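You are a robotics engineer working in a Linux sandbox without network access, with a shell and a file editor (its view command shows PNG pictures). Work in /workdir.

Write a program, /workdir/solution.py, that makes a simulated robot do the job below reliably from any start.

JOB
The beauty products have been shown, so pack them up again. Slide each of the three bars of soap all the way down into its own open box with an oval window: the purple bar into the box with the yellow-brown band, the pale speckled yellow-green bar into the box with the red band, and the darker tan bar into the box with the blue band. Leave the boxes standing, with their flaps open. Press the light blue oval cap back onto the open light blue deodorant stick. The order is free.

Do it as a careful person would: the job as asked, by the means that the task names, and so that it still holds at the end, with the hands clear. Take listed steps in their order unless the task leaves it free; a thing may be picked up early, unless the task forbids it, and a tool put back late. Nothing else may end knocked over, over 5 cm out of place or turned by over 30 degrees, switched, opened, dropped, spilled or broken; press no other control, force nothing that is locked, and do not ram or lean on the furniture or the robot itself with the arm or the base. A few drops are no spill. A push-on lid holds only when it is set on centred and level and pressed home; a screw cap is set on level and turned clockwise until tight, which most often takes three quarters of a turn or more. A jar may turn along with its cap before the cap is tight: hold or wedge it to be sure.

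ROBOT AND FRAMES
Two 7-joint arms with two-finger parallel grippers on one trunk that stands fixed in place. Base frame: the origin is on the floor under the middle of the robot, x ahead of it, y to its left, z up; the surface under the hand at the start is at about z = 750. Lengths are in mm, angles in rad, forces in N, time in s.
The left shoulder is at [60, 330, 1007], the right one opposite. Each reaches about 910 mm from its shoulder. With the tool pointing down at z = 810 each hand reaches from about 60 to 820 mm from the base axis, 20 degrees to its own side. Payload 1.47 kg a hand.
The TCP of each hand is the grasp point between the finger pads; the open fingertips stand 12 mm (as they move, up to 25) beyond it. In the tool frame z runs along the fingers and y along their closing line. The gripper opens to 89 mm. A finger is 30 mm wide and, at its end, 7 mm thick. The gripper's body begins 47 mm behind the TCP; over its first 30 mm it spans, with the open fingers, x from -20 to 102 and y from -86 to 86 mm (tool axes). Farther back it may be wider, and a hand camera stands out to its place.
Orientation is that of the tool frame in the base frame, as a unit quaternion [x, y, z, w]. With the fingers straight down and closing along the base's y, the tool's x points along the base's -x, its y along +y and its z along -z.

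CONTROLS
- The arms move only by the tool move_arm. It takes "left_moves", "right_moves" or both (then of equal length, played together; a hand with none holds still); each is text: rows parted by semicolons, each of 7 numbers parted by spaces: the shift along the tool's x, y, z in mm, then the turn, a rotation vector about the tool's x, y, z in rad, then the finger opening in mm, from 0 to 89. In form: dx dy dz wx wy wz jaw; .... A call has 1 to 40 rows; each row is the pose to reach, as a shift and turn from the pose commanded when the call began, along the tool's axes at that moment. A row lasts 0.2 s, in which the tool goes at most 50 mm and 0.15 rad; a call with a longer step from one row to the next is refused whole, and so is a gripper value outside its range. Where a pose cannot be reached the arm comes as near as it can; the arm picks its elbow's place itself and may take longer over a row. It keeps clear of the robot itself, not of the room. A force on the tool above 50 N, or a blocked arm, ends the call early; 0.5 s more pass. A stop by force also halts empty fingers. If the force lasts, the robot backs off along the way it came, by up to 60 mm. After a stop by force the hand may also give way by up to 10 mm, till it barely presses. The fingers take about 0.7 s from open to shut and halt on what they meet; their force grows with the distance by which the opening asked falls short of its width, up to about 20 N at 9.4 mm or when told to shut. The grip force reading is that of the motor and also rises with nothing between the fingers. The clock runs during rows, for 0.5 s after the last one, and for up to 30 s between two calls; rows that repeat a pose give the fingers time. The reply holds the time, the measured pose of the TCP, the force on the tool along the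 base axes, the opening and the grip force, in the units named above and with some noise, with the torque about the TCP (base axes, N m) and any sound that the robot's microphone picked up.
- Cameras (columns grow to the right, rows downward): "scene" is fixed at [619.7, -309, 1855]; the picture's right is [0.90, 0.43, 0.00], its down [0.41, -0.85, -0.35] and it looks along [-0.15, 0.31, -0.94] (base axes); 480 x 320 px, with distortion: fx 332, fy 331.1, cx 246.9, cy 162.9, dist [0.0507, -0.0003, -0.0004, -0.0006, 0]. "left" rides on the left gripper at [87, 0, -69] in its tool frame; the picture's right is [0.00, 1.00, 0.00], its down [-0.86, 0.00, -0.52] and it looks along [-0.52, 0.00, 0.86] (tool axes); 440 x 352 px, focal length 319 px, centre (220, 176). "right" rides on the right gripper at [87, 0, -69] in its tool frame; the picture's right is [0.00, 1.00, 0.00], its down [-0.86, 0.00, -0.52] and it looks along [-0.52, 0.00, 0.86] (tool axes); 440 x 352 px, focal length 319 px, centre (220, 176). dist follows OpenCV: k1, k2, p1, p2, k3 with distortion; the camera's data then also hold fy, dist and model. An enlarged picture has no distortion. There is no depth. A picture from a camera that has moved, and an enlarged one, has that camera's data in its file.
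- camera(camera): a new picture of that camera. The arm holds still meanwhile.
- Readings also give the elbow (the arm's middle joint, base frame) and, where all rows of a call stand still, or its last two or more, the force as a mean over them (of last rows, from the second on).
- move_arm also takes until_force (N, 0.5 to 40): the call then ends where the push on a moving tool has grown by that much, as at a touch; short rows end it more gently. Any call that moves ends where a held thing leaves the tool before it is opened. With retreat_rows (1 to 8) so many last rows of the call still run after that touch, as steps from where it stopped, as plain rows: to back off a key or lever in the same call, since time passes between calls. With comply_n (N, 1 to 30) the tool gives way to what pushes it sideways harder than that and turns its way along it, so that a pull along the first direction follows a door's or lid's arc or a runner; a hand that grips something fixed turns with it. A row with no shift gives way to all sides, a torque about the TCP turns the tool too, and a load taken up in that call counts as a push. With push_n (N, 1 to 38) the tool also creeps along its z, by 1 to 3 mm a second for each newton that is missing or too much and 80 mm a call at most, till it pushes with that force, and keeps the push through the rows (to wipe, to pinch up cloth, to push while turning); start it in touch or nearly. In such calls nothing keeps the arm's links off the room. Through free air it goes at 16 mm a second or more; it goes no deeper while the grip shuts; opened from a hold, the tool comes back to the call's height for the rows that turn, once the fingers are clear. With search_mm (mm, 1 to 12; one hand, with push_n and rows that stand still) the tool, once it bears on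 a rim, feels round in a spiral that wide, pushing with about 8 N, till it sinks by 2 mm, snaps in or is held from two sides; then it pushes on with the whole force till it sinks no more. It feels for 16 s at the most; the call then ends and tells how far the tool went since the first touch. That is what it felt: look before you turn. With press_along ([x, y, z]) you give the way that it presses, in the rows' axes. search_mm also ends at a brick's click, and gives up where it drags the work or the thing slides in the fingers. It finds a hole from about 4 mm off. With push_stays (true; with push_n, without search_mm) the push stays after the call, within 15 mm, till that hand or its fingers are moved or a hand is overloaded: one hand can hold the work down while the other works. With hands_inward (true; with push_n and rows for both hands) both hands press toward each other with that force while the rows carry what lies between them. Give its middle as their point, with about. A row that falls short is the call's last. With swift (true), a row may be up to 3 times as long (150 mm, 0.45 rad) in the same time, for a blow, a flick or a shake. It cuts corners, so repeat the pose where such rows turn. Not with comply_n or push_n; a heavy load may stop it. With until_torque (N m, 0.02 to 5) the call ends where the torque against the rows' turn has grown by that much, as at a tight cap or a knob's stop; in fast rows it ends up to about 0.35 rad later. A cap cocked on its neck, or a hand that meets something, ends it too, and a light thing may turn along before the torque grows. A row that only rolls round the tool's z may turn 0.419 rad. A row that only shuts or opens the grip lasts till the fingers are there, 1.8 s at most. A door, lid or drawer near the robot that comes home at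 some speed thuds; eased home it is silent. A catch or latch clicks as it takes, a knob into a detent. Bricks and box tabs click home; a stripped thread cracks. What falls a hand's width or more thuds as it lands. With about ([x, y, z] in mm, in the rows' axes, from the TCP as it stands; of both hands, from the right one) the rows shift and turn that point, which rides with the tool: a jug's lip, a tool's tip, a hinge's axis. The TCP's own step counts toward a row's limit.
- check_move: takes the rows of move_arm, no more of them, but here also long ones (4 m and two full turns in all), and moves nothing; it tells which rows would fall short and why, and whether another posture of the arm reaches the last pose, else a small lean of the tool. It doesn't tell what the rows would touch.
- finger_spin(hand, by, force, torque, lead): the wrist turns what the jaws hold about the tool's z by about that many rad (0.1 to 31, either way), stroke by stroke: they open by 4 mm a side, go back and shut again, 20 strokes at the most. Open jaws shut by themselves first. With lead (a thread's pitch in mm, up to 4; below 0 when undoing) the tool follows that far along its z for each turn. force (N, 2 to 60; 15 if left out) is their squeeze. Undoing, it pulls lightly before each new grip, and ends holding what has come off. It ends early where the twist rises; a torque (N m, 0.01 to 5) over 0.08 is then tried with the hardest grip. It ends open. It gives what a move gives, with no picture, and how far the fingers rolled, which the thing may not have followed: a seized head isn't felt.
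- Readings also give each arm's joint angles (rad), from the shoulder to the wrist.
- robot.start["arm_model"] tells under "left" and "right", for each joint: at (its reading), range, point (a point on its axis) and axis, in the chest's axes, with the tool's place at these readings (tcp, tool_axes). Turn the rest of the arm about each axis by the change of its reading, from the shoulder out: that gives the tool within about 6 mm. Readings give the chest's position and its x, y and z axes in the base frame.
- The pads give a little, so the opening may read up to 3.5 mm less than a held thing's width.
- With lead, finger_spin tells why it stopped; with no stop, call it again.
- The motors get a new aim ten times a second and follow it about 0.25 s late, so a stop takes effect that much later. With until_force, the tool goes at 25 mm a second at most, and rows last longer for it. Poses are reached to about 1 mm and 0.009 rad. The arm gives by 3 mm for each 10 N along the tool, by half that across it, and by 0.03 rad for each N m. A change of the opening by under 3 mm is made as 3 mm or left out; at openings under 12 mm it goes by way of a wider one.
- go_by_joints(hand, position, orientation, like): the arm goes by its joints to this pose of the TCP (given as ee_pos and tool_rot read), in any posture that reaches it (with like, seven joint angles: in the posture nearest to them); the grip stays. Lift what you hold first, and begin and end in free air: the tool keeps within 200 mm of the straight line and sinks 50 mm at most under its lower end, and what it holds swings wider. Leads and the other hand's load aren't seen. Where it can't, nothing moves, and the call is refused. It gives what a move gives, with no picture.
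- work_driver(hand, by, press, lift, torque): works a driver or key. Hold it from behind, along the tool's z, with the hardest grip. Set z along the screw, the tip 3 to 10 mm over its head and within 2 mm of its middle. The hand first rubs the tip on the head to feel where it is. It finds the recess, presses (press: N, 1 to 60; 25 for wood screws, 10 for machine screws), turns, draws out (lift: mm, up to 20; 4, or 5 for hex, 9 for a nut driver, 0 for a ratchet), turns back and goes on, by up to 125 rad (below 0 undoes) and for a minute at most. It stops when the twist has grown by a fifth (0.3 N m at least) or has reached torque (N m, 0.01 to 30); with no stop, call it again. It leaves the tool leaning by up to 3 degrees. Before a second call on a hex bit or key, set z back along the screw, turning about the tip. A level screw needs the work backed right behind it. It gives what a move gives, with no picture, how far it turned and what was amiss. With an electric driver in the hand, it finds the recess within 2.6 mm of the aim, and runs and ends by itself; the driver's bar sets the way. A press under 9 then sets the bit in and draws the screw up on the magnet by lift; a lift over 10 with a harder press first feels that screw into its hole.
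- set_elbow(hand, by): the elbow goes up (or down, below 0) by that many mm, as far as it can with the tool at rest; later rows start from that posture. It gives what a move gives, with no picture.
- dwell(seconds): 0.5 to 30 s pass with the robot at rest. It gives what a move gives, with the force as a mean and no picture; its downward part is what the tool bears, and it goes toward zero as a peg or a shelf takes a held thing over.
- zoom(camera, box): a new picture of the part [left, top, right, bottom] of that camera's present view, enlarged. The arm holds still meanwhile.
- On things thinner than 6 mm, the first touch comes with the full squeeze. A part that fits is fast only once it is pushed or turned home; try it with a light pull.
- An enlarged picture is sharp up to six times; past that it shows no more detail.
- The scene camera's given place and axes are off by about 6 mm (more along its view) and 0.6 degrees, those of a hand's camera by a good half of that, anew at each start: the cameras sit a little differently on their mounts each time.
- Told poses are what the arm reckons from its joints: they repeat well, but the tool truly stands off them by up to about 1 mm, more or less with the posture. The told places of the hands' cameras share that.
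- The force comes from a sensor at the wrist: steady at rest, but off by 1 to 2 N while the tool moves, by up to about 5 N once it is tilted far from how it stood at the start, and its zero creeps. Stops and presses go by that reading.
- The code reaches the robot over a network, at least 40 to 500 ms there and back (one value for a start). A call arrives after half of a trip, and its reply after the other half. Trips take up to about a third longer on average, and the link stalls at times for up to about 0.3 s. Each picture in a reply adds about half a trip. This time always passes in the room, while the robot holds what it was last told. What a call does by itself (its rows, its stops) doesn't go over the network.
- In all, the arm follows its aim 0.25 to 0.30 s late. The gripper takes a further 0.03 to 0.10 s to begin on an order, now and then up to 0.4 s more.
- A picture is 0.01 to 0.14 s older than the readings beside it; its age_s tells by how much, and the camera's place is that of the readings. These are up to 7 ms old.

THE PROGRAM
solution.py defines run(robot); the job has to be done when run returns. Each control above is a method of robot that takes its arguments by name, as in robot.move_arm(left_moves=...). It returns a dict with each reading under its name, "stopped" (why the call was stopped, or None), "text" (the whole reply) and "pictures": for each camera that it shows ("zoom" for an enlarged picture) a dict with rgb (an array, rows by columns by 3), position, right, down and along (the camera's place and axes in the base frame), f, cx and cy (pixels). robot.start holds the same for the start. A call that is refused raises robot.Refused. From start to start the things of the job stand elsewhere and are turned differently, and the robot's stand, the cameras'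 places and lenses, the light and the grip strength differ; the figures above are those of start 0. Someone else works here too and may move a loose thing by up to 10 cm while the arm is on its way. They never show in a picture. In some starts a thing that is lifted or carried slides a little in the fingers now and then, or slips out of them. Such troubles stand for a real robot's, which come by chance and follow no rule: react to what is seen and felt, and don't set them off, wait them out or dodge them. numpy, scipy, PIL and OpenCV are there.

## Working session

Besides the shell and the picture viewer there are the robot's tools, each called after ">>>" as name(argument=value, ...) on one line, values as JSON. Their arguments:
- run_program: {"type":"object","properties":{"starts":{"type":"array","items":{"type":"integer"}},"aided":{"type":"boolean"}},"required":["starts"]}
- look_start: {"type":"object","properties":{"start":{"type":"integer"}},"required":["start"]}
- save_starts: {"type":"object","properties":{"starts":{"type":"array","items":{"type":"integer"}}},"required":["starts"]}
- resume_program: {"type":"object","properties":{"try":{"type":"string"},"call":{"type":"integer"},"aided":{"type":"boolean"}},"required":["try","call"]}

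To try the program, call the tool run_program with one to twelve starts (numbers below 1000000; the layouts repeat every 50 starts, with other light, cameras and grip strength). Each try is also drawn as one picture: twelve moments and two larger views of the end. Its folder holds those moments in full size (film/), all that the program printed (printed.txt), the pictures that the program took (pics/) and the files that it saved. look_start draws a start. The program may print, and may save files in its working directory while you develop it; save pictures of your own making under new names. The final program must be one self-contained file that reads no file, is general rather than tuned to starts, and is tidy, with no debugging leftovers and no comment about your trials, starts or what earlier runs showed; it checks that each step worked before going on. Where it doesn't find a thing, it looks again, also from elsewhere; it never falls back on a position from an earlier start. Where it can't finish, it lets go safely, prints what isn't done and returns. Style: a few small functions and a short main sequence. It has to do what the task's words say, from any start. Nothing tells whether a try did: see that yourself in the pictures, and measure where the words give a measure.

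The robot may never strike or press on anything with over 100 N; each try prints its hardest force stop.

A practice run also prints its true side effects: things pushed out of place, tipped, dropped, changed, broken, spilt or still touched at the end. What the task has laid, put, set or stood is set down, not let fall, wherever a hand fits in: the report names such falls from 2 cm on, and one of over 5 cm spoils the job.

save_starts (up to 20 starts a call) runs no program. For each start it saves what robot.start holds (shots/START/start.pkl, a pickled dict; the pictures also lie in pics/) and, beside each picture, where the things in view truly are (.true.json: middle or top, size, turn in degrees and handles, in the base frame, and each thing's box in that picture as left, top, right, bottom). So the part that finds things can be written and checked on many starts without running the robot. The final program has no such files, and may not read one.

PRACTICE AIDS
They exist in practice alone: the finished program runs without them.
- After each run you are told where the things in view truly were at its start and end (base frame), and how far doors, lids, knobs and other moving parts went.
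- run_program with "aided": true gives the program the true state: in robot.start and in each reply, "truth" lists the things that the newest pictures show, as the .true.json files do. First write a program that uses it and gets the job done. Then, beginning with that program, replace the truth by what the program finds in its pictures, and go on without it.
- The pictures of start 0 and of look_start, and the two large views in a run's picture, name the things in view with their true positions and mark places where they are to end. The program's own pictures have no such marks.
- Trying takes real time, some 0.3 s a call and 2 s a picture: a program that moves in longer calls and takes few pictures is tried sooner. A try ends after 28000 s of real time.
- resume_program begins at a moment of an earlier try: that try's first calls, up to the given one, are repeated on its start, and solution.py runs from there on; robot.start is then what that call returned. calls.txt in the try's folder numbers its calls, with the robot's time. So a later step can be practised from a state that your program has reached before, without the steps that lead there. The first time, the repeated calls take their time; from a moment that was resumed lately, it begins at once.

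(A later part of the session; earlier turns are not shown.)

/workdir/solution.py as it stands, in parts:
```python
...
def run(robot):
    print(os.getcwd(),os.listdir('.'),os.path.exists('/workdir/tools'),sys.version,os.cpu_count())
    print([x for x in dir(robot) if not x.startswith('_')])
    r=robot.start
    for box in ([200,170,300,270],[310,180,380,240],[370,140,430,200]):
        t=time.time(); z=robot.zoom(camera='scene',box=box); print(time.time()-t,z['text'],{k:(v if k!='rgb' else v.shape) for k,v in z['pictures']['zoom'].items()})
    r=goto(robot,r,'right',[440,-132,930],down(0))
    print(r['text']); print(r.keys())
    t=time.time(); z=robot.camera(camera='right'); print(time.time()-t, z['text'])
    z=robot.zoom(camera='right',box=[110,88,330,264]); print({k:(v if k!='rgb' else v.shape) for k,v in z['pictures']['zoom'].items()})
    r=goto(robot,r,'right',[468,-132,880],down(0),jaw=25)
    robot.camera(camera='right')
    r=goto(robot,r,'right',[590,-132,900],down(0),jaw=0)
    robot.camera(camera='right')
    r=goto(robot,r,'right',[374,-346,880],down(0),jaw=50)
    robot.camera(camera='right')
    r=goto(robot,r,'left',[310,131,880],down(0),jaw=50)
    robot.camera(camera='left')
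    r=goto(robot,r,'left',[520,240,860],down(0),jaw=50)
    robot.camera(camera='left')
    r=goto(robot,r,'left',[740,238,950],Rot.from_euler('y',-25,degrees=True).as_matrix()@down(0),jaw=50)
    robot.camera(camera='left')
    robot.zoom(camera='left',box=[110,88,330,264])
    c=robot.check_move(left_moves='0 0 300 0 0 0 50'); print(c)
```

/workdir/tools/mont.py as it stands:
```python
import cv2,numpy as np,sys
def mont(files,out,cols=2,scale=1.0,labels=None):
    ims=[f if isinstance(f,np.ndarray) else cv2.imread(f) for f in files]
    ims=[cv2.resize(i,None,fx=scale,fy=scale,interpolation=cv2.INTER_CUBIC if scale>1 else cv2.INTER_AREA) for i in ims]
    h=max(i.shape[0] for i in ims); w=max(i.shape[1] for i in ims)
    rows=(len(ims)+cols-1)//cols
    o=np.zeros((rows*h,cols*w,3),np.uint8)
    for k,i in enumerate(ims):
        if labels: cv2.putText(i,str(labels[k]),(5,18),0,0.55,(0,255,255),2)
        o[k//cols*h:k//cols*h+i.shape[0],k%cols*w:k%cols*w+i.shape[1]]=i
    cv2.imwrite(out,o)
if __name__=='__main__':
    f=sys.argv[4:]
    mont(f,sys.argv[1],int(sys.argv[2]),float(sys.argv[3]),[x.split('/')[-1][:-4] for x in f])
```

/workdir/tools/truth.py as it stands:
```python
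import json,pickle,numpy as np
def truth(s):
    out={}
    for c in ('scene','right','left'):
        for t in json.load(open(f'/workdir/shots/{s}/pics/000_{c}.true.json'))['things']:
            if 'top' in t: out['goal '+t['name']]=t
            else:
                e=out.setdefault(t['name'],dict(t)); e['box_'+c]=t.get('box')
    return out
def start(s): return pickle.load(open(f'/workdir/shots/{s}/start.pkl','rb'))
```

View /workdir/view/a.png

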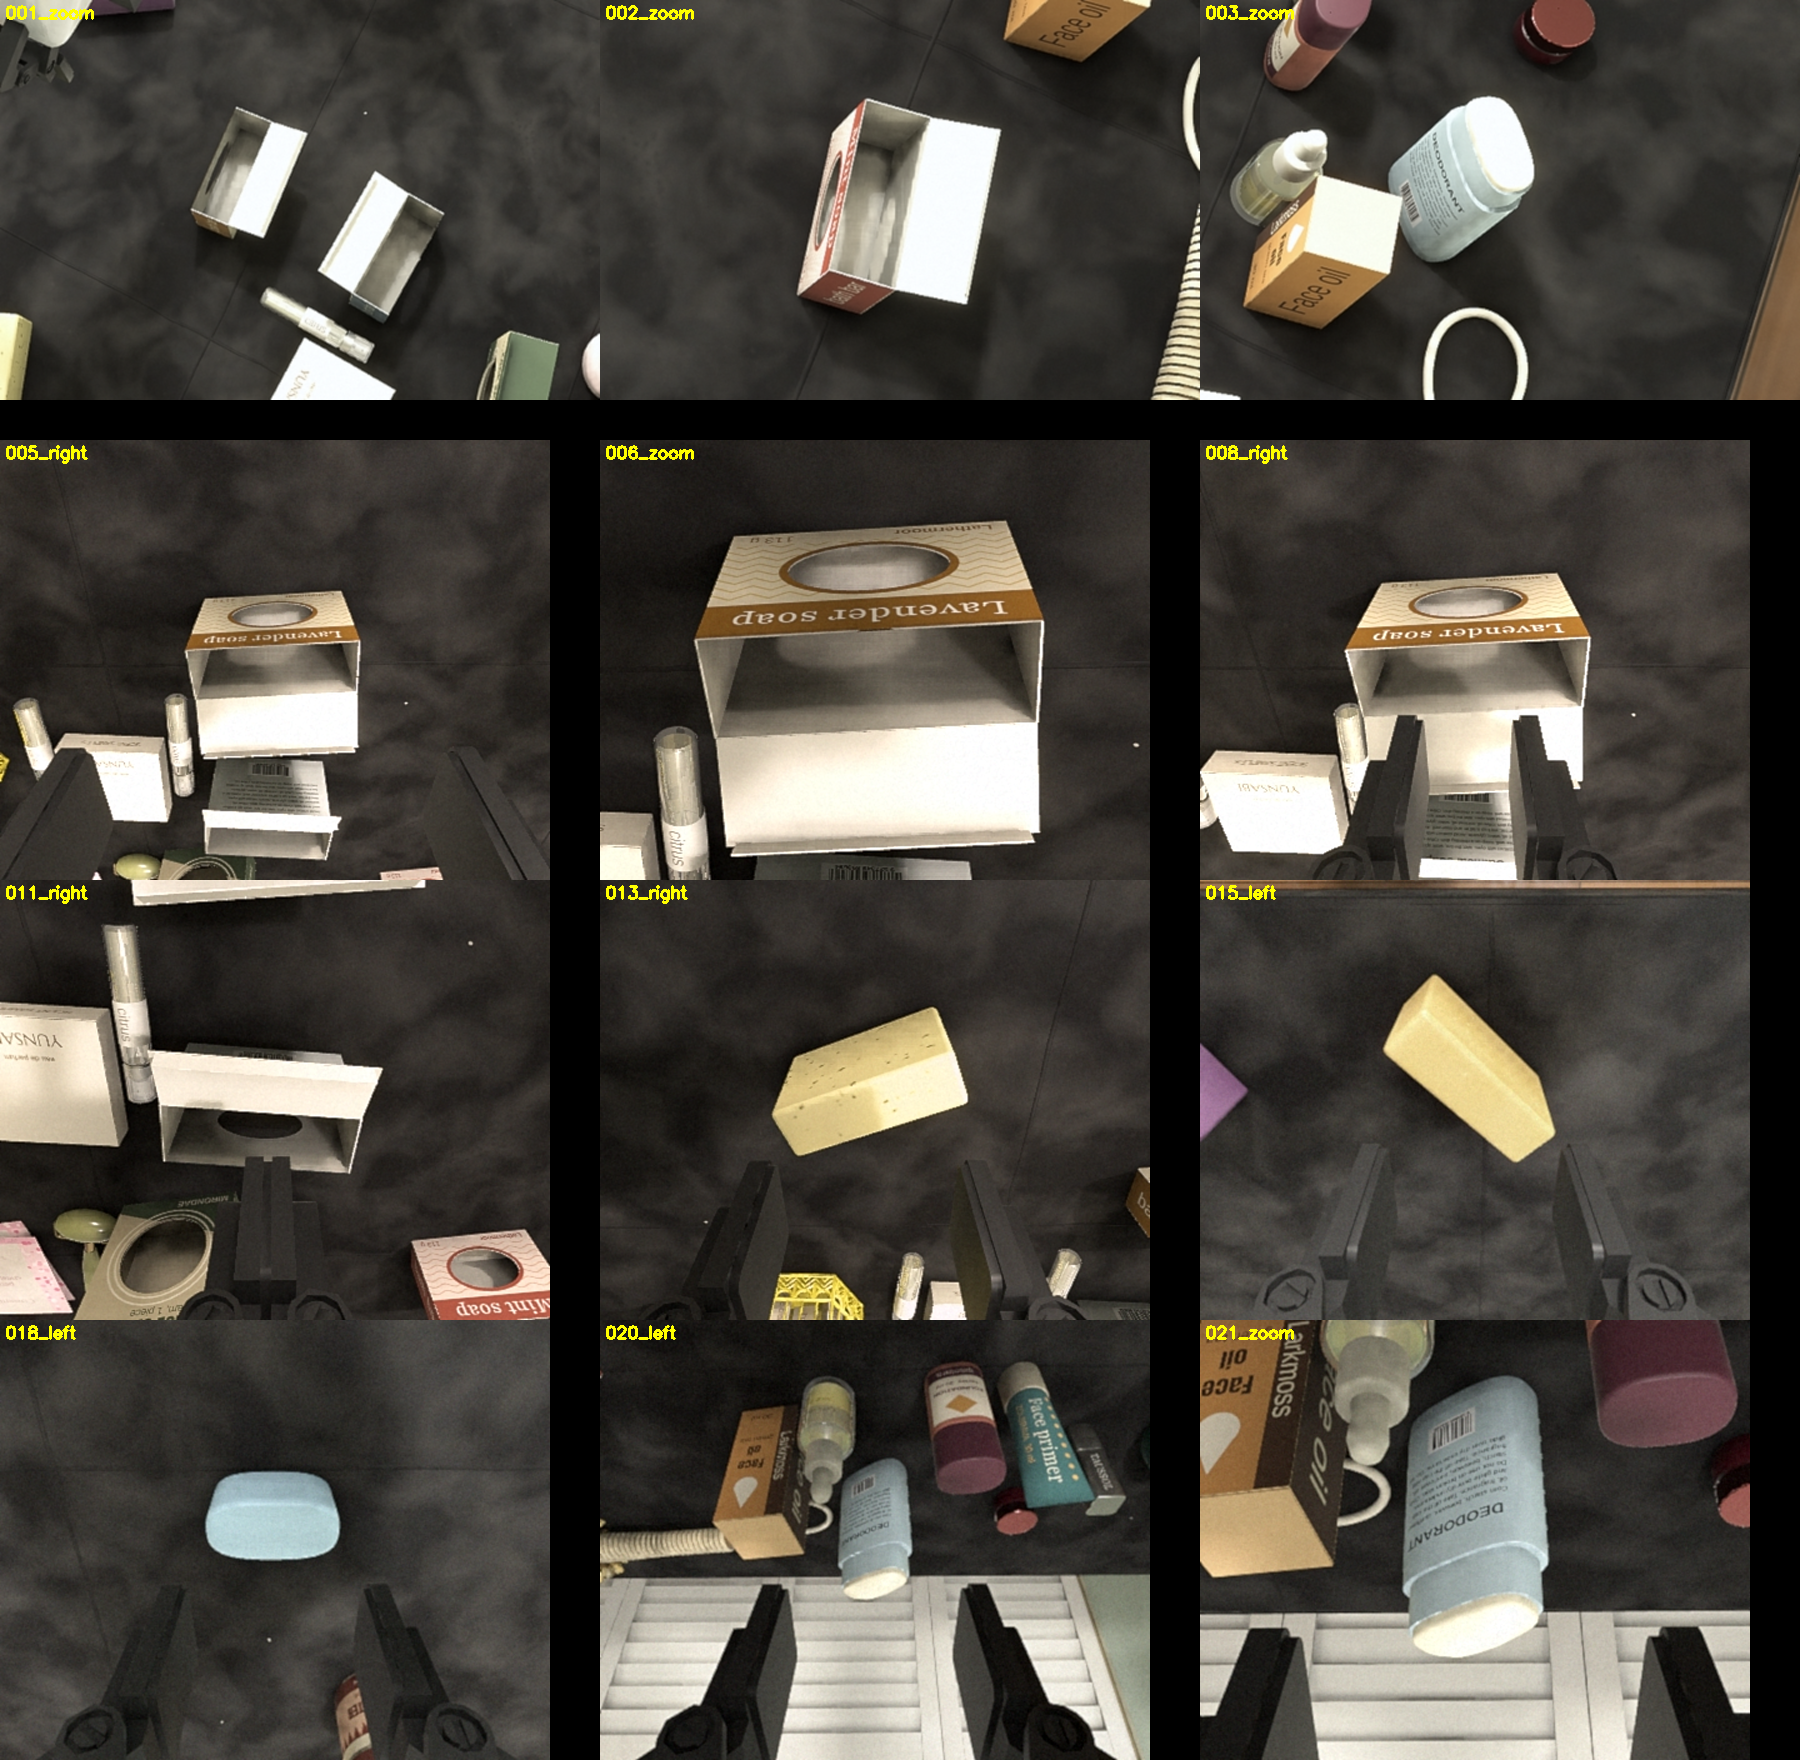

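```bash
cd /workdir; cat > tools/reach.py <<'E'
import sys; sys.path.insert(0,'/workdir/tools')
from truth import *
SH={'L':np.array([60,330,1007.]),'R':np.array([60,-330,1007.])}
def wd(p,head,lean,h):
    z=np.array([np.cos(head)*np.sin(lean),np.sin(head)*np.sin(lean),-np.cos(lean)])
    c=p-246.7*z-SH[h]; a=c@z; r=np.linalg.norm(c-a*z)
    return np.hypot(a,r-76)
def best(c,yaw,zc,k,lim=638):
    out=[]
    for h in 'LR':
        for j in (0,2):
            head=np.radians(yaw+90*(k+j))
            res=None;m=1e9
            for l in range(0,80,5):
                a=np.radians(l)
                p=np.array([c[0],c[1],zc])+np.array([np.cos(head),np.sin(head),0])*(-24*np.sin(a)+15*np.cos(a)*(l>0))+[0,0,24*np.cos(a)+15*np.sin(a)]
                d=wd(p,head,a,h); m=min(m,d)
                if d<lim: res=l;break
            out.append((res if res is not None else 1000+round(m-lim),h))
    return min(out)
for s in range(50):
    T=truth(s); row='%2d'%s
    for n,zc in [('lavender soap',796),('mint soap',796),('oatmeal soap',796),('goal lavender soap box',818),('goal mint soap box',818),('goal oatmeal soap box',818),('deodorant stick',840)]:
        t=T.get(n)
        if not t: continue
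        c=t.get('centre') or t['top']
        a,b=best(c,t['yaw'],zc,0),best(c,t['yaw'],zc,1)
        if a[0]>0: row+='  %s:%d%s/%d%s'%(n.replace('goal ','').replace('deodorant ','').replace(' soap box','BOX')[:11],*a,*b)
    print(row)
E
python3 tools/reach.py
```

```text
 0  mintBOX:35L/25L  stick:50L/45L
 1  oatmealBOX:10R/5R  stick:30L/40L
 2  lavenderBOX:10R/10R  stick:15R/35R
 3  lavenderBOX:10R/5R  stick:10R/10R
 4  oatmealBOX:20R/50R  stick:35L/60L
 5  stick:40L/1114L
 6  mintBOX:35R/20R  stick:25R/5L
 7  lavenderBOX:15L/15R  stick:45L/1041L
 8  stick:5L/5L
 9  oatmealBOX:10L/5R
10  lavenderBOX:15R/25R  stick:30L/15L
11  mintBOX:15L/20R  stick:20R/55L
12  stick:1003L/65L
13  stick:20R/15R
14  lavenderBOX:20R/50L
15
16  lavenderBOX:10R/10R  stick:35L/35R
17
18  mintBOX:1006L/60R  stick:25L/30L
19
20  lavender so:30L/55L  mint soap:1026L/35L  oatmeal soa:60R/1017L
21  oatmealBOX:15R/15L  stick:35R/1063L
22  mintBOX:25R/1018L
23  mintBOX:10R/10L
24  lavenderBOX:20L/30L  stick:20R/30R
25
26  lavenderBOX:25L/15R
27  mintBOX:20R/20R  stick:55L/1074L
28
29  lavenderBOX:15R/35L  stick:25L/70R
30  lavenderBOX:5L/5L  stick:40L/60L
31  stick:1066R/40R
32  mintBOX:20L/25R
33  stick:15L/1042L
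34  lavender so:20L/30L  mint soap:1011L/1062L  oatmeal soa:1030R/25L  mintBOX:1069L/20L
35  lavender so:1131L/60L  mint soap:10L/1015L  oatmeal soa:25L/20L
36
37  oatmealBOX:15R/10L  stick:1016L/40L
38  lavenderBOX:40L/40R
39  stick:45R/30L
40  mintBOX:20L/30R  stick:10R/20L
41  stick:45R/20L
42  stick:50R/25R
43  stick:1163L/50L
44
45  stick:1038L/15L
46  mintBOX:25R/1026L
47  lavenderBOX:10L/10R  stick:25L/25L
48  stick:20L/40L
49  stick:5R/5L
```

```bash
cd /workdir
cat > tools/dev.py <<'E'
import numpy as np, time, pickle
from scipy.spatial.transform import Rotation as Rot
SH={'left':np.array([60,330,1007.]),'right':np.array([60,-330,1007.])}
UP=np.array([0,0,1.])
def wrap(a): return (a+np.pi)%(2*np.pi)-np.pi
def flat(a): return np.array([np.cos(a),np.sin(a),0])
def axes(heading,lean):
    x=flat(heading)*np.cos(lean)+UP*np.sin(lean); z=flat(heading)*np.sin(lean)-UP*np.cos(lean)
    return np.column_stack([x,np.cross(z,x),z])
def tip(w): return 12+np.sqrt(55**2-(w/2-9)**2)-42
class Arm:
    def __init__(s,robot,side):
        s.robot,s.side=robot,side; s.r=robot.start; s.jaw=89; s.log=[]
    @property
    def p(s): return np.array(s.r[s.side+'_ee_pos'],float)
    @property
    def R(s): return Rot.from_quat(s.r[s.side+'_tool_rot']).as_matrix()
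    def radial(s,p): d=p-SH[s.side]; return np.arctan2(d[1],d[0])
    def angles(s):
        R=s.R; h=np.arctan2(R[0,1],-R[1,1]); return h,np.arctan2(R[:,2]@flat(h),-R[2,2])
    def rows(s,p,h,l,speed=1):
        p0,R0=s.p,s.R; h0,l0=s.angles()
        a0,a1=wrap(h0-s.radial(p0)),wrap(h-s.radial(p))
        h1=h0+a1-a0+wrap(s.radial(p)-s.radial(p0))
        n=int(max(np.linalg.norm(p-p0)/46,np.hypot(h1-h0,l-l0)/0.14)/speed)+1
        out=[]
        for t in np.arange(1,n+1)/n:
            out.append([*(R0.T@(p-p0)*t),*Rot.from_matrix(R0.T@axes(h0+(h1-h0)*t,l0+(l-l0)*t)).as_rotvec(),s.jaw])
        return ';'.join(' '.join('%.4f'%v for v in r) for r in out)
    def go(s,p,h=None,l=None,jaw=None,speed=1,note='',**kw):
        p=np.array(p,float)
        if h is None: h,l=s.h,s.l
        s.h,s.l=h,l
        if jaw is not None: s.jaw=jaw
        s.r=s.robot.move_arm(**{s.side+'_moves':s.rows(p,h,l,speed)},**kw)
        r=s.r; k=s.side
        print(note,k,'t',r['clock'],'at',s.p,'err',np.round(s.p-p,1),np.round(Rot.from_matrix(s.R@axes(h,l).T).as_rotvec(),3),'F',r[k+'_contact_force'],'w',r[k+'_gripper_width'],r[k+'_grasp_force'],r['stopped'],{a:b for a,b in r.items() if a not in s.robot.start and 'joints allow' not in a})
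        return r
    def grip(s,jaw):
        s.jaw=jaw; k=s.side
        r=s.r=s.robot.move_arm(**{k+'_moves':'0 0 0 0 0 0 %f'%jaw})
        print('grip',k,'t',r['clock'],'at',s.p,'F',r[k+'_contact_force'],'w',r[k+'_gripper_width'],r[k+'_grasp_force'],r['stopped'],{a:b for a,b in r.items() if a not in s.robot.start and 'joints allow' not in a})
    def look(s,names=()):
        z=s.robot.camera(camera=s.side)
        for t in z.get('truth',[]):
            if t['name'] in names and 'centre' in t: print('   truth',t['name'],t['centre'],t['yaw'],t.get('tilt'),t.get('foot_top_z'))
        return z
def tcp(corner,h,l,w):
    R=axes(h,l)
    return np.array(corner,float)-tip(w)*R[:,2]+15*min(1,l/0.3)*R[:,0]
E
cat > solution.py <<'E'
import sys; sys.path.insert(0,'/workdir/tools')
from dev import *
D=np.radians
def soap(a,name,c,yaw,b,byaw,l,off,w=25,h=10):
    N=[name+' soap',name+' soap box']
    p=tcp([*c,806-h],D(yaw),l,w)
    a.go([*p[:2],900],D(yaw),l,jaw=min(89,w+25)); a.look(N)
    a.go(p); a.go(p); a.grip(0); a.look(N)
    a.go([*p[:2],935]); a.look(N)
    q=tcp([*b,819],D(byaw),l,w)+off
    a.go([*(q-70*flat(D(byaw)))[:2],935],D(byaw),l); a.look(N)
    a.go(q+[0,0,56]); a.go(q+[0,0,56]); a.look(N)
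    a.go(q,until_force=4); a.look(N)
    a.grip(w+8); a.look(N)
    a.go(q+[0,0,20],jaw=w+8); a.grip(0)
    a.go(q-[0,0,16],until_force=4)
    a.go(q+[0,0,80]); a.look(N)
def run(robot):
    R=Arm(robot,'right'); L=Arm(robot,'left')
    R.go([400,-220,800],D(110),0,jaw=0)
    R.go([400,-220,765],until_force=3); R.go([400,-220,800],jaw=60)
    R.go([400,-220,760],until_force=3)
    R.go([400,-220,920])
    soap(R,'lavender',[310,-29],31,[468,-132],93,0,np.zeros(3))
    R.go([300,-380,1000],D(0),0)
    L.r=R.r
    soap(L,'oatmeal',[310,131],44,[614,-137],-95,0,np.array([2.5,0,0]))
    # cap
    l=D(50); N=['deodorant cap','deodorant stick']
    p=tcp([520,240,783-16],D(-90),l,28)
    L.go([*p[:2],900],D(-90),l,jaw=55); L.look(N)
    L.go(p,until_force=10); L.go(p); L.grip(0); L.look(N); robot.camera(camera='scene')
    L.go([*p[:2],930]); L.look(N)
    q=tcp([877,238,857-16],D(-54),l,28)
    L.go(q+[0,0,60]-70*flat(D(-54)),D(-54),l); L.look(N)
    L.go(q+[0,0,40]); L.go(q+[0,0,40]); L.look(N)
    L.go(q-[0,0,10],until_force=4); L.look(N)
    L.go(q-[0,0,10],until_force=12); L.look(N)
    L.go(q-[0,0,10],until_force=12); L.look(N)
    L.grip(45); L.look(N)
    L.go(q+[0,0,50]); L.look(N)
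    robot.zoom(camera='scene',box=[370,140,430,200])
E
```

```text
(no output)
```

>>> run_program(starts=[0], aided=true)

```text
start 0: the program ran to its end; ended at 85 s after 75 calls; force stops 1, the hardest at 50 N; side effects: none; picture: runs/006_start0/film.png
truly, at the start (base frame, mm): lavender soap middle [310.0, -29.0, 778.0], turned -149.0 degrees; lavender soap box top [468.0, -132.0, 752.0], turned -87.0 degrees; mint soap middle [374.0, -346.0, 778.0], turned -69.0 degrees; mint soap box top [772.0, 24.0, 752.0], turned -81.0 degrees; oatmeal soap middle [310.0, 131.0, 778.0], turned 44.0 degrees; oatmeal soap box top [614.0, -137.0, 752.0], turned 85.0 degrees; deodorant stick middle [877.0, 238.0, 802.0], turned 126.0 degrees; lavender soap box flap middle [499.0, -130.0, 823.0], turned to 160.0 degrees (shut 0.0, open 160.0); deodorant cap middle [520.0, 240.0, 767.0], turned -90.0 degrees; lavender soap box middle [468.0, -132.0, 783.0], turned -87.0 degrees; oatmeal soap box flap middle [583.0, -135.0, 823.0], turned to 160.0 degrees (shut 0.0, open 160.0); body butter jar lid middle [667.0, 310.0, 808.0], turned -76.0 degrees; oatmeal soap box middle [614.0, -137.0, 783.0], turned 85.0 degrees; body butter jar middle [667.0, 310.0, 780.0], turned -76.0 degrees; perfume vial middle [571.0, -207.0, 758.0], turned -93.0 degrees; perfume sample box flap middle [573.0, -261.0, 759.0], turned to 0.0 degrees (shut 0.0, open 160.0)
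truly, at the end (base frame, mm): lavender soap middle [467.0, -132.0, 780.0], turned -87.0 degrees; mint soap middle [374.0, -346.0, 778.0], turned -69.0 degrees; mint soap box top [772.0, 24.0, 752.0], turned -81.0 degrees; oatmeal soap middle [614.0, -131.0, 793.0], turned -23.0 degrees; deodorant stick middle [877.0, 238.0, 802.0], turned 126.0 degrees; deodorant cap middle [877.0, 238.0, 846.0], turned -54.0 degrees; face oil box flap middle [828.0, 171.0, 844.0], turned to -0.0 degrees (shut 0.0, open 160.0); oil dropper middle [800.0, 209.0, 802.0], turned -76.0 degrees; foundation cap middle [787.0, 289.0, 820.0], turned -82.0 degrees; face oil box middle [828.0, 171.0, 796.0], turned -81.0 degrees; face oil bottle middle [800.0, 209.0, 780.0], turned -76.0 degrees; primer tube middle [788.0, 331.0, 804.0], turned 101.0 degrees; foundation bottle middle [787.0, 289.0, 788.0], turned -82.0 degrees; lip balm pot lid middle [904.0, 359.0, 773.0], turned -90.0 degrees; brush hanging loop middle [928.0, 155.0, 756.0]; lip balm pot middle [904.0, 359.0, 762.0], turned -90.0 degrees
truly, parts that move: lavender soap box flap turns from 0 (shut) to 160 (open) degrees: 160 at the start, 160 to 160 on the way, 160 at the end; oatmeal soap box flap turns from 0 (shut) to 160 (open) degrees: 160 at the start, 160 to 160 on the way, 160 at the end; perfume sample box flap turns from 0 (shut) to 160 (open) degrees: 0 at the start, 0 to 0 on the way, 0 at the end; yellow cage hook turns from 0 (shut) to 80 (open) degrees: -0 at the start, -0 to -0 on the way, -0 at the end; yellow cage lid turns from 0 (shut) to 105 (open) degrees: -0 at the start, -0 to -0 on the way, -0 at the end; face sponge box flap turns from 0 (shut) to 160 (open) degrees: -0 at the start, -0 to -0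 on the way, -0 at the end; citrus perfume spray head slides from 0 (shut) to 2 (open) mm: -0 at the start, -0 to -0 on the way, -0 at the end; mint soap box flap turns from 0 (shut) to 160 (open) degrees: 160 at the start, 160 to 160 on the way, 160 at the end
8.8 at [871.6 246.2 875.6] err [ 0.1  0.6 17.2] [-0.002 -0.002 -0.004] F [0.4, 0.4, 0.6] w 28.4 19.5 stopped in row 2 (left hand): the force on the tool changed by as much as was asked; the commanded pose now lies on the row's line, as far along as the tool got {'stops so far': '1, the hardest at 50 N', 'stopped in row 2 (left hand)': "the force on the tool changed by as much as was asked; the commanded pose now lies on the row's line, as far along as the tool got"}
   truth deodorant stick [877.0, 238.0, 802.0] 126.0 0 [750.0, 855.0]
   truth deodorant cap [877.0, 238.0, 847.0] -54.0 0 [831.0, 864.0]
 left t 80.5 at [871.7 245.5 874.7] err [ 0.2 -0.1 16.3] [ 0.    -0.007  0.008] F [0.2, 0.3, 0.5] w 28.4 19.4 stopped in row 1 (left hand): the force on the tool changed by as much as was asked; the commanded pose now lies on the row's line, as far along as the tool got {'heard': 'snap', 'stops so far': '1, the hardest at 50 N', 'stopped in row 1 (left hand)': "the force on the tool changed by as much as was asked; the commanded pose now lies on the row's line, as far along as the tool got"}
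   truth deodorant stick [878.0, 238.0, 803.0] 126.0 0 [750.0, 855.0]
   truth deodorant cap [878.0, 237.0, 846.0] -53.0 0 [829.0, 863.0]
 left t 82.1 at [872.  245.9 874.8] err [ 0.5  0.3 16.4] [ 0.002  0.004 -0.002] F [0.6, 0.1, -0.2] w 28.4 19.8 stopped in row 1 (left hand): the force on the tool changed by as much as was asked; the commanded pose now lies on the row's line, as far along as the tool got {'stops so far': '1, the hardest at 50 N', 'stopped in row 1 (left hand)': "the force on the tool changed by as much as was asked; the commanded pose now lies on the row's line, as far along as the tool got"}
   truth deodorant stick [877.0, 238.0, 803.0] 125.0 1 [750.0, 856.0]
   truth deodorant cap [878.0, 238.0, 846.0] -54.0 1 [829.0, 863.0]
grip left t 83.3 at [870.9 245.4 874.5] F [0.5, -0.2, -0.3] w 44.9 0.1 None {'left_mean force': [0.33, -0.05, -0.11], 'right_mean force': [-0.11, -0.06, 0.25], 'stops so far': '1, the hardest at 50 N'}
   truth deodorant stick [877.0, 238.0, 802.0] 126.0 0 [750.0, 855.0]
   truth deodorant cap [877.0, 238.0, 846.0] -54.0 0 [829.0, 863.0]
 left t 84.4 at [871.5 245.6 918.3] err [-0.   0.  -0.1] [-0.004 -0.003  0.005] F [-0.3, -0.6, 0.1] w 44.9 0.2 None {'stops so far': '1, the hardest at 50 N'}
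   truth deodorant stick [877.0, 238.0, 802.0] 126.0 0 [750.0, 855.0]
   truth deodorant cap [877.0, 238.0, 846.0] -54.0 0 [829.0, 863.0]
```

```bash
cd /workdir; sed -e "s/{'stops so far[^}]*}//; s/the force on the tool changed by as much as was asked; the commanded pose now lies on the row's line, as far along as the tool got/TOUCH/g; s/'stops so far': '[^']*'//; s/'stopped in row[^}]*//; s/  */ /g" runs/006_start0/printed.txt | cut -c1-230 | head -78; P=runs/006_start0/pics; ls $P/*.png | wc -l;  python3 tools/mont.py view/a.png 5 0.8 $(ls $P/*.png | tail -n +4)
```

```text
 right t 2.4 at [ 399.9 -220.8 799.6] err [-0.1 -0.8 -0.4] [-0.004 0.001 -0.001] F [-0.3, -0.3, -0.3] w 0.0 14.5 None {}
 right t 4.4 at [ 399.8 -219. 774.4] err [-0.2 1. 9.4] [-0.002 0.001 0.002] F [-0.4, 0.3, 1.0] w 0.0 0.0 stopped in row 1 (right hand): the force on the tool passed its limit at 50 N (the readings are from after the stop); the com
 right t 5.2 at [ 399.9 -220.1 799.9] err [-0.1 -0.1 -0.1] [-0.003 0.002 0.004] F [-0.2, -0.5, -0.4] w 59.7 0.0 None 
 right t 7.4 at [ 400.3 -220.1 771. ] err [ 0.3 -0.1 11. ] [-0.001 -0.002 -0.005] F [-0.2, -1.0, 1.2] w 59.7 0.1 stopped in row 1 (right hand): TOUCH 
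 right t 8.8 at [ 399.9 -220.5 920. ] err [-0.1 -0.5 0. ] [-0.001 -0.004 0.001] F [-0.1, -0.1, 0.0] w 59.7 0.2 None 
 right t 11.4 at [309.4 -28. 900.5] err [-0.6 1. 0.5] [-0.004 0.005 0.002] F [-0.2, -0.2, -0.2] w 49.5 0.0 None 
 truth lavender soap [310.0, -29.0, 778.0] -149.0 0 [750.0, 806.0]
 truth lavender soap box [468.0, -132.0, 783.0] -87.0 0 [750.0, 816.0]
 right t 12.6 at [310.7 -29. 820.8] err [ 0.7 0. -0.1] [0.001 0.002 0.004] F [-0.2, -0.7, -0.2] w 49.5 0.0 None 
 right t 13.5 at [309.7 -29.2 821. ] err [-0.3 -0.2 0.1] [ 0.008 -0.006 -0.005] F [-0.1, -0.6, -0.2] w 49.5 0.1 None 
grip right t 14.5 at [309.1 -28.5 821.1] F [-0.3, -0.5, 0.1] w 25.1 19.8 None {'left_mean force': [0.16, -0.01, 0.1], 'right_mean force': [-0.21, -0.48, 0.11], }
 truth lavender soap [310.0, -29.0, 778.0] -149.0 0 [750.0, 806.0]
 truth lavender soap box [468.0, -132.0, 783.0] -87.0 0 [750.0, 816.0]
 right t 16.1 at [310.8 -29.2 934.7] err [ 0.8 -0.2 -0.3] [-0.004 0.001 0.004] F [-0.2, -0.4, -1.7] w 25.1 19.8 None 
 truth lavender soap [311.0, -30.0, 892.0] -149.0 1 [863.0, 920.0]
 truth lavender soap box [468.0, -132.0, 783.0] -87.0 0 [750.0, 816.0]
 right t 18.5 at [ 471.5 -202.4 935.1] err [-0.2 -0.5 0.1] [ 0.001 0.001 -0.007] F [-0.4, 0.2, -1.1] w 24.8 19.8 None 
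 truth lavender soap [471.0, -203.0, 892.0] -87.0 1 [864.0, 921.0]
 truth lavender soap box [468.0, -132.0, 783.0] -87.0 0 [750.0, 816.0]
 right t 19.8 at [ 467.3 -132.3 899.6] err [-0.7 -0.3 -0.3] [-0.001 -0.001 0.001] F [0.0, -0.5, -1.1] w 24.8 19.8 None 
 right t 20.6 at [ 467.5 -131.3 899.9] err [-0.5 0.7 0. ] [-0.001 -0.001 0.001] F [0.2, -0.3, -0.9] w 24.8 20.0 None 
 truth lavender soap [468.0, -132.0, 857.0] -87.0 1 [828.0, 886.0]
 truth lavender soap box [468.0, -132.0, 783.0] -87.0 0 [750.0, 816.0]
 right t 23.6 at [ 468.2 -131.7 844. ] err [0.2 0.3 0.1] [0.006 0.003 0.004] F [-0.2, -0.3, -1.0] w 24.8 19.4 None 
 truth lavender soap [468.0, -132.0, 801.0] -87.0 1 [773.0, 829.0]
 truth lavender soap box [468.0, -132.0, 783.0] -87.0 0 [750.0, 817.0]
grip right t 24.9 at [ 468.8 -132.5 844.5] F [-0.5, 0.0, 1.1] w 32.3 0.1 None {'left_mean force': [-0.02, 0.07, 0.01], 'right_mean force': [-0.41, -0.06, 0.17], }
 truth lavender soap [468.0, -132.0, 780.0] -87.0 1 [752.0, 808.0]
 truth lavender soap box [468.0, -132.0, 783.0] -87.0 1 [750.0, 817.0]
 right t 26.0 at [ 467.5 -131.6 863.2] err [-0.5 0.4 -0.7] [-0.004 -0.002 -0.004] F [-0.2, -0.1, -0.2] w 32.3 0.0 None 
grip right t 27.2 at [ 467.5 -131.6 863.1] F [-0.1, -0.1, -0.2] w 0.0 16.6 None {'left_mean force': [0.0, 0.15, -0.13], 'right_mean force': [-0.24, -0.11, -0.16], }
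 right t 29.5 at [ 467.5 -132.1 832.2] err [-0.5 -0.1 4.3] [-0.003 -0. 0.004] F [-0.5, -0.5, 1.3] w 0.0 15.0 stopped in row 1 (right hand): TOUCH 
 right t 30.5 at [ 468. -132.5 924.1] err [ 0. -0.5 0.2] [ 0.007 -0.001 -0.004] F [-0.3, -0.2, -0.1] w 0.0 15.6 None 
 truth lavender soap [467.0, -132.0, 780.0] -87.0 0 [752.0, 808.0]
 truth lavender soap box [468.0, -132.0, 783.0] -87.0 0 [750.0, 816.0]
 right t 33.7 at [ 300.5 -379.6 1000.8] err [0.5 0.4 0.8] [-0.002 0.004 -0.004] F [-0.1, -0.1, -0.6] w 0.0 15.7 None 
 left t 40.0 at [309.5 131. 899.5] err [-0.5 0. -0.5] [ 0.003 -0.003 0.001] F [0.1, -0.1, -0.1] w 50.2 0.1 None 
 truth oatmeal soap [310.0, 131.0, 778.0] 44.0 0 [750.0, 806.0]
 left t 41.2 at [309.7 130.8 821.5] err [-0.3 -0.2 0.6] [-0.002 0.006 0.001] F [0.0, -0.1, -0.2] w 50.2 0.1 None 
 left t 42.0 at [310.7 131.1 820.7] err [ 0.7 0.1 -0.2] [-0.003 0.001 0.001] F [0.1, -0.1, -0.2] w 50.2 0.0 None 
grip left t 43.2 at [310.6 130.9 820.8] F [0.2, 0.1, -0.1] w 24.8 19.7 None {'left_mean force': [0.0, 0.06, 0.03], 'right_mean force': [-0.07, 0.19, 0.01], }
 truth oatmeal soap [310.0, 131.0, 778.0] 44.0 0 [750.0, 806.0]
 left t 44.6 at [309.7 131.1 934.5] err [-0.3 0.1 -0.5] [-0.004 0. 0.001] F [0.2, -0.1, -1.1] w 24.8 19.6 None 
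 truth oatmeal soap [309.0, 131.0, 892.0] 44.0 1 [864.0, 920.0]
 left t 49.0 at [622.9 -67.9 933.6] err [ 0.3 -0.6 -1.4] [0.002 0.004 0.001] F [0.0, 0.2, -0.7] w 24.8 20.2 None 
 truth oatmeal soap [623.0, -67.0, 891.0] -95.0 1 [863.0, 919.0]
 truth oatmeal soap box [614.0, -137.0, 783.0] 85.0 0 [750.0, 816.0]
 left t 50.5 at [ 618.3 -102.6 917.1] err [ 1.8 34.4 17.2] [-0.002 -0.007 -0.003] F [-0.1, -0.1, -1.0] w 24.8 20.9 None {'left hand out of reach, approached as far as the arm can': 'row 2 (row 2: the arm is stretched; short by 38.
 left t 51.5 at [ 616.7 -105.2 915.4] err [ 0.2 31.8 15.5] [-0. -0.006 -0.005] F [0.1, -0.2, -1.0] w 24.8 19.7 None {'left hand out of reach, approached as far as the arm can': 'row 1 (row 1: the arm is stretched; short by 35.0 mm
 truth oatmeal soap [617.0, -104.0, 873.0] -95.0 1 [844.0, 901.0]
 truth oatmeal soap box [614.0, -137.0, 783.0] 85.0 0 [750.0, 816.0]
 left t 54.0 at [ 614.4 -118.1 886.2] err [-2.1 18.9 42.3] [ 0.001 -0.004 -0.005] F [0.0, 0.2, -0.5] w 24.8 19.9 stopped in row 2 (left hand): TOUCH {'left hand out of reach, approached as far as the arm can': 'row 2 (row 2: the a
 truth oatmeal soap [614.0, -117.0, 844.0] -95.0 1 [815.0, 873.0]
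 truth oatmeal soap box [614.0, -137.0, 783.0] 85.0 0 [750.0, 817.0]
grip left t 55.2 at [ 614.4 -118.1 886.5] F [0.1, 0.0, -0.2] w 32.3 0.1 None {'left_mean force': [0.03, 0.05, -0.27], 'right_mean force': [-0.25, -0.05, 0.2], }
 truth oatmeal soap [614.0, -131.0, 793.0] -22.0 90 [752.0, 833.0]
 truth oatmeal soap box [614.0, -133.0, 783.0] 86.0 0 [750.0, 816.0]
 left t 56.2 at [ 613.4 -120. 882.1] err [-3.1 17. 18.2] [ 0.001 -0.004 -0.005] F [0.0, -0.1, 0.0] w 32.3 0.0 None {'left hand out of reach, approached as far as the arm can': 'row 1 (row 1: the arm is stretched; short by 25.0 mm 
grip left t 57.2 at [ 613.4 -120.1 882.2] F [0.2, -0.1, -0.2] w 0.0 16.1 None {'left_mean force': [0.12, -0.1, -0.16], 'right_mean force': [-0.24, -0.06, 0.2], }
 left t 59.3 at [ 613.5 -126.4 857.6] err [-3. 10.6 29.7] [ 0.003 -0.003 0.004] F [-0.6, 0.5, 2.4] w 0.0 14.2 stopped in row 2 (left hand): TOUCH {'left hand out of reach, approached as far as the arm can': 'row 2 (row 2: the arm 
 left t 60.1 at [ 612.3 -126.7 860.3] err [ -4.2 10.3 -63.6] [ 0.003 -0.003 0.004] F [-0.1, 0.3, 0.1] w 0.0 16.2 None {'left hand out of reach, approached as far as the arm can': 'row 1 (row 1: the arm is stretched; short by 28.0 
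 truth oatmeal soap [614.0, -131.0, 793.0] -23.0 90 [752.0, 833.0]
 truth oatmeal soap box [614.0, -133.0, 783.0] 86.0 0 [750.0, 816.0]
 left t 63.3 at [520.9 249.9 900.1] err [0.9 0.6 0.1] [-0.002 -0.003 -0.003] F [0.1, -0.2, 0.0] w 55.1 0.1 None 
 truth deodorant stick [877.0, 238.0, 802.0] 126.0 0 [750.0, 855.0]
 truth deodorant cap [520.0, 240.0, 767.0] -90.0 0 [750.0, 783.0]
 left t 68.4 at [520.5 248.7 794. ] err [ 0.5 -0.6 -0.4] [0.004 0.003 0.003] F [0.0, -0.1, -0.3] w 54.8 0.1 None 
 left t 69.2 at [519.6 249.9 795.3] err [-0.4 0.6 0.9] [-0.002 -0.002 -0.007] F [0.1, -0.2, -0.4] w 55.1 0.1 None 
grip left t 70.4 at [519.6 249.8 795.2] F [0.2, -0.2, -0.3] w 28.4 19.4 None {'left_mean force': [0.07, -0.2, -0.36], 'right_mean force': [-0.33, -0.02, 0.18], }
 truth deodorant stick [877.0, 238.0, 802.0] 126.0 0 [750.0, 855.0]
 truth deodorant cap [520.0, 240.0, 767.0] -90.0 0 [750.0, 784.0]
 left t 72.1 at [520.3 249.5 929.9] err [ 0.3 0.2 -0.1] [-0.002 0.001 -0.002] F [0.1, -0.2, -0.5] w 28.4 19.8 None 
 truth deodorant stick [877.0, 238.0, 802.0] 126.0 0 [750.0, 855.0]
 truth deodorant cap [520.0, 240.0, 902.0] -90.0 0 [885.0, 919.0]
 left t 74.3 at [830.4 303.6 928.5] err [0. 1.4 0.1] [0.001 0.002 0.004] F [0.3, 0.0, 0.2] w 28.4 20.2 None 
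 truth deodorant stick [877.0, 238.0, 802.0] 126.0 0 [750.0, 855.0]
 truth deodorant cap [836.0, 295.0, 900.0] -54.0 0 [883.0, 917.0]
 left t 75.5 at [872. 245.4 908.5] err [ 0.5 -0.2 0.1] [-0. -0.001 -0.001] F [0.9, 0.1, -0.3] w 28.4 19.9 None 
31
```

View /workdir/view/a.png

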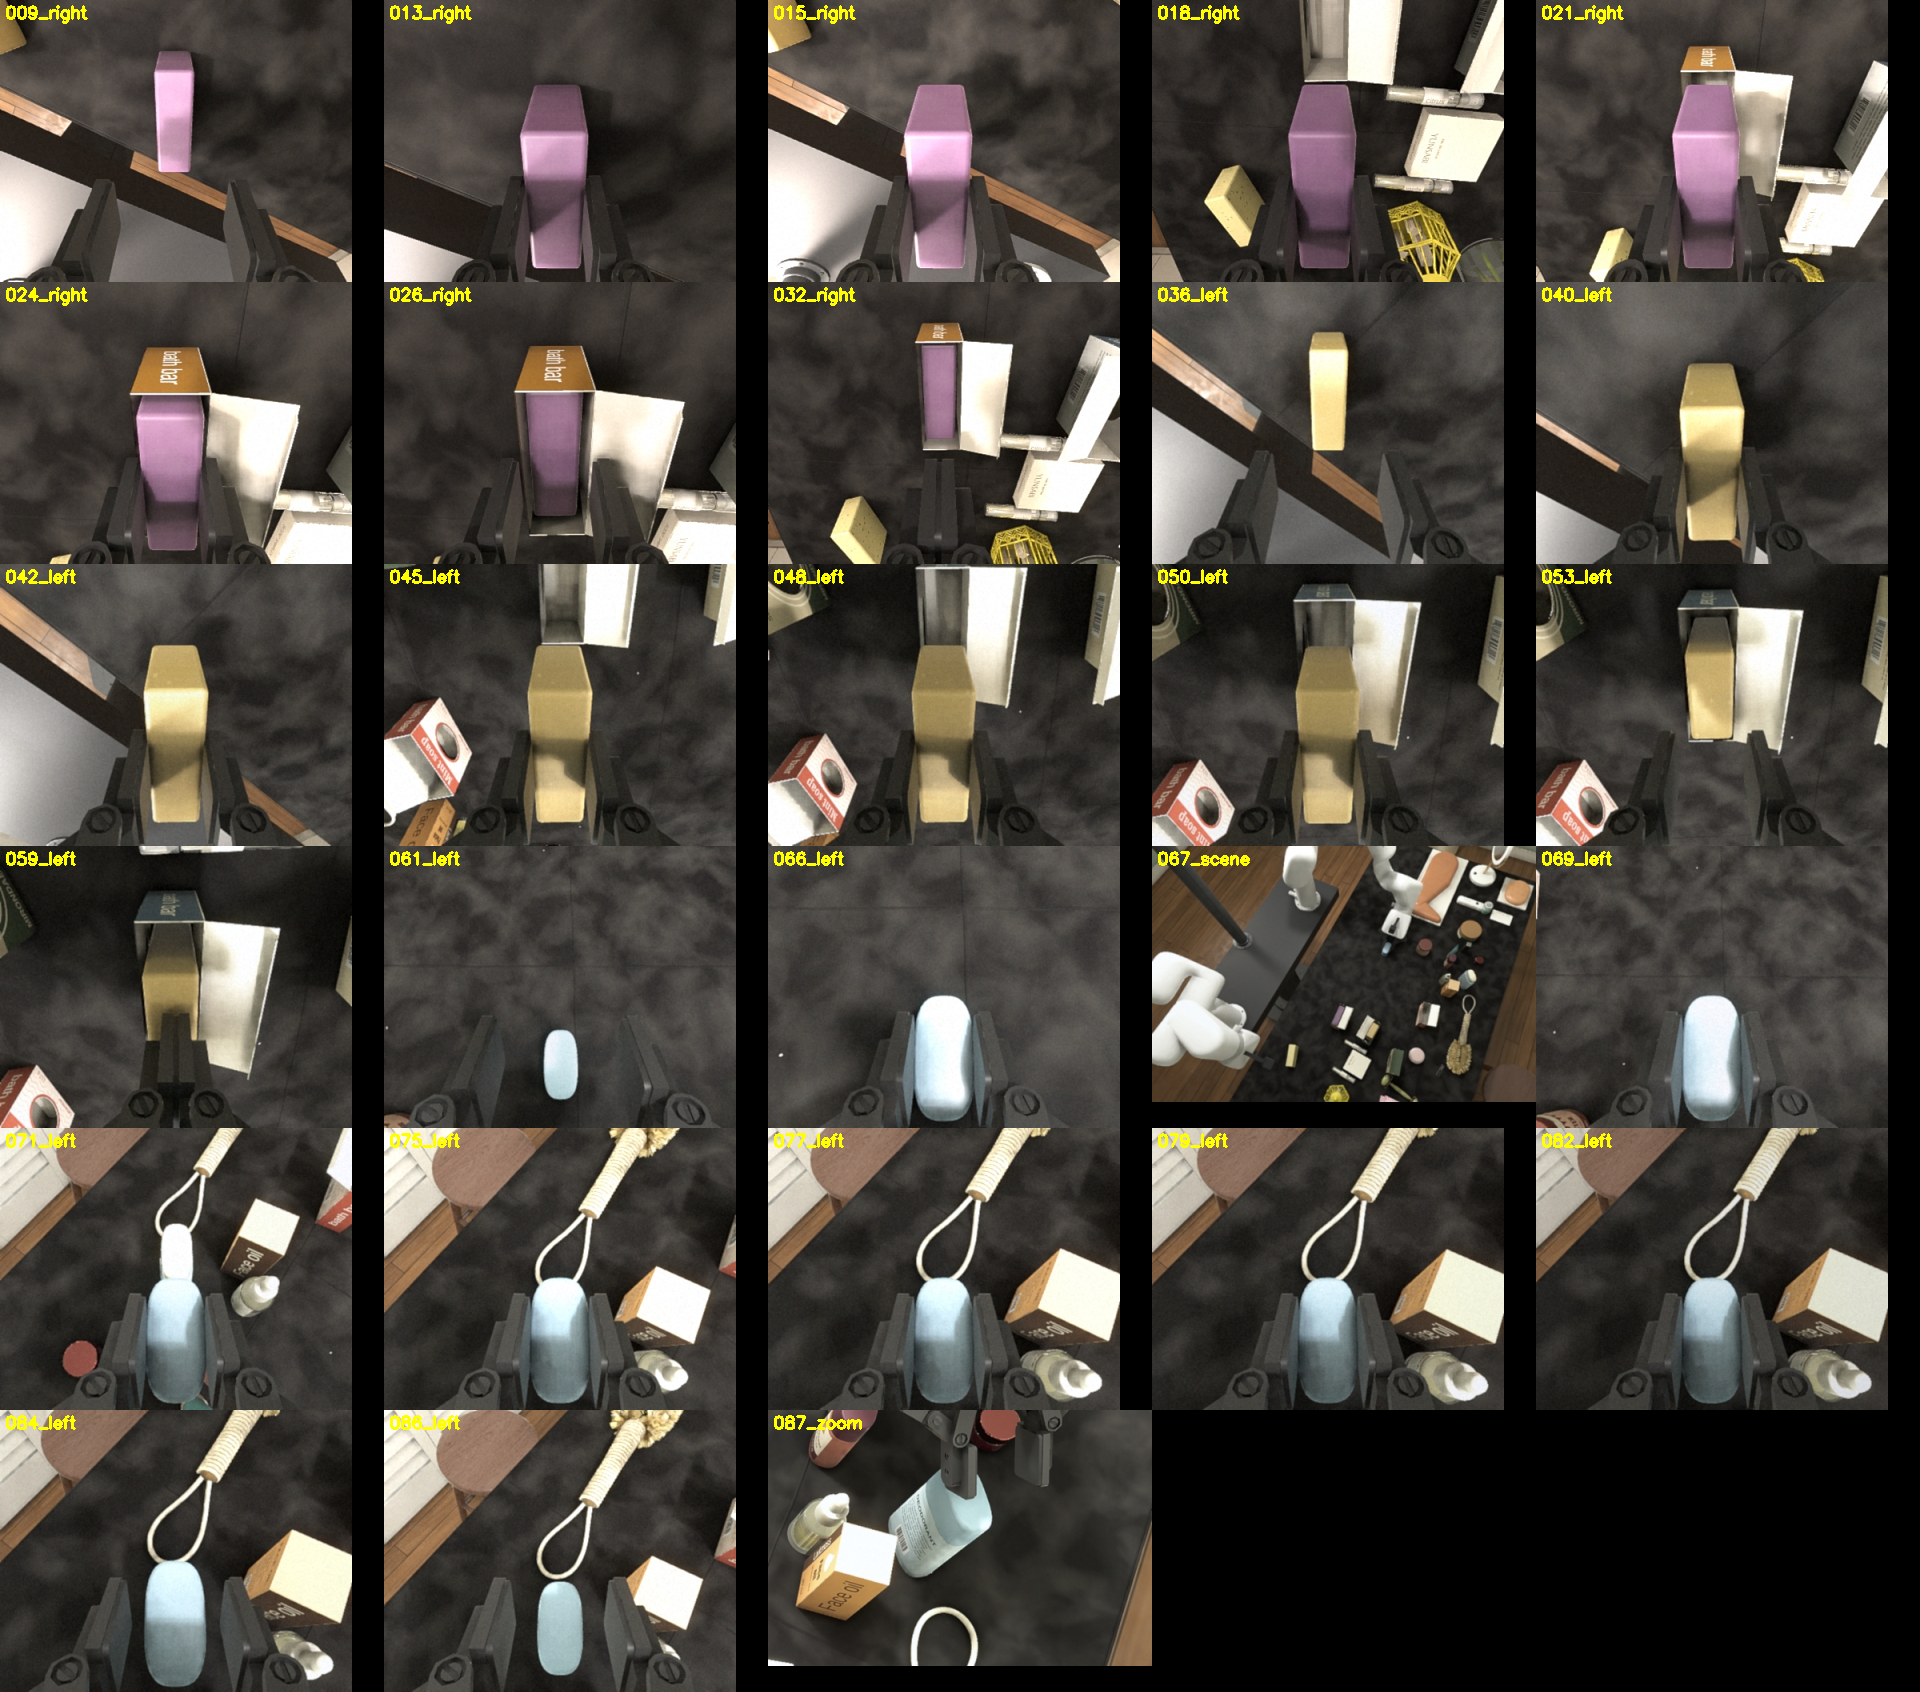

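```bash
cd /workdir
cat > solution.py <<'E'
import sys; sys.path.insert(0,'/workdir/tools')
from dev import *
import cv2
D=np.radians
def run(robot):
    A=[Arm(robot,'left'),Arm(robot,'right')]
    rows={}
    for a,s in zip(A,(1,-1)):
        h=s*D(15); p=SH[a.side]+340*flat(h); p[2]=1170
        a.tgt=(p,h,D(25)); rows[a.side]=a.rows(p,h,D(25),speed=2.5).split(';')
    n=max(map(len,rows.values()))+1
    r=robot.move_arm(swift=True,**{k+'_moves':';'.join(v+[v[-1]]*(n-len(v))) for k,v in rows.items()})
    print(r['text'])
    out={'r':{k:v for k,v in r.items() if k!='pictures'},'truth':list(robot.start['truth']),'tiles':[]}
    for c in ('scene','left','right'):
        z=robot.camera(camera=c); out[c]=z['pictures'][c]; out['truth']+=z['truth']
    for j in range(3):
        for i in range(3):
            x,y=i*157,j*104
            z=robot.zoom(camera='scene',box=[x,y,x+166,y+111]); out['tiles'].append(z['pictures']['zoom']); out['truth']+=z['truth']
    pickle.dump(out,open('survey.pkl','wb'))
E
```

```text
(no output)
```

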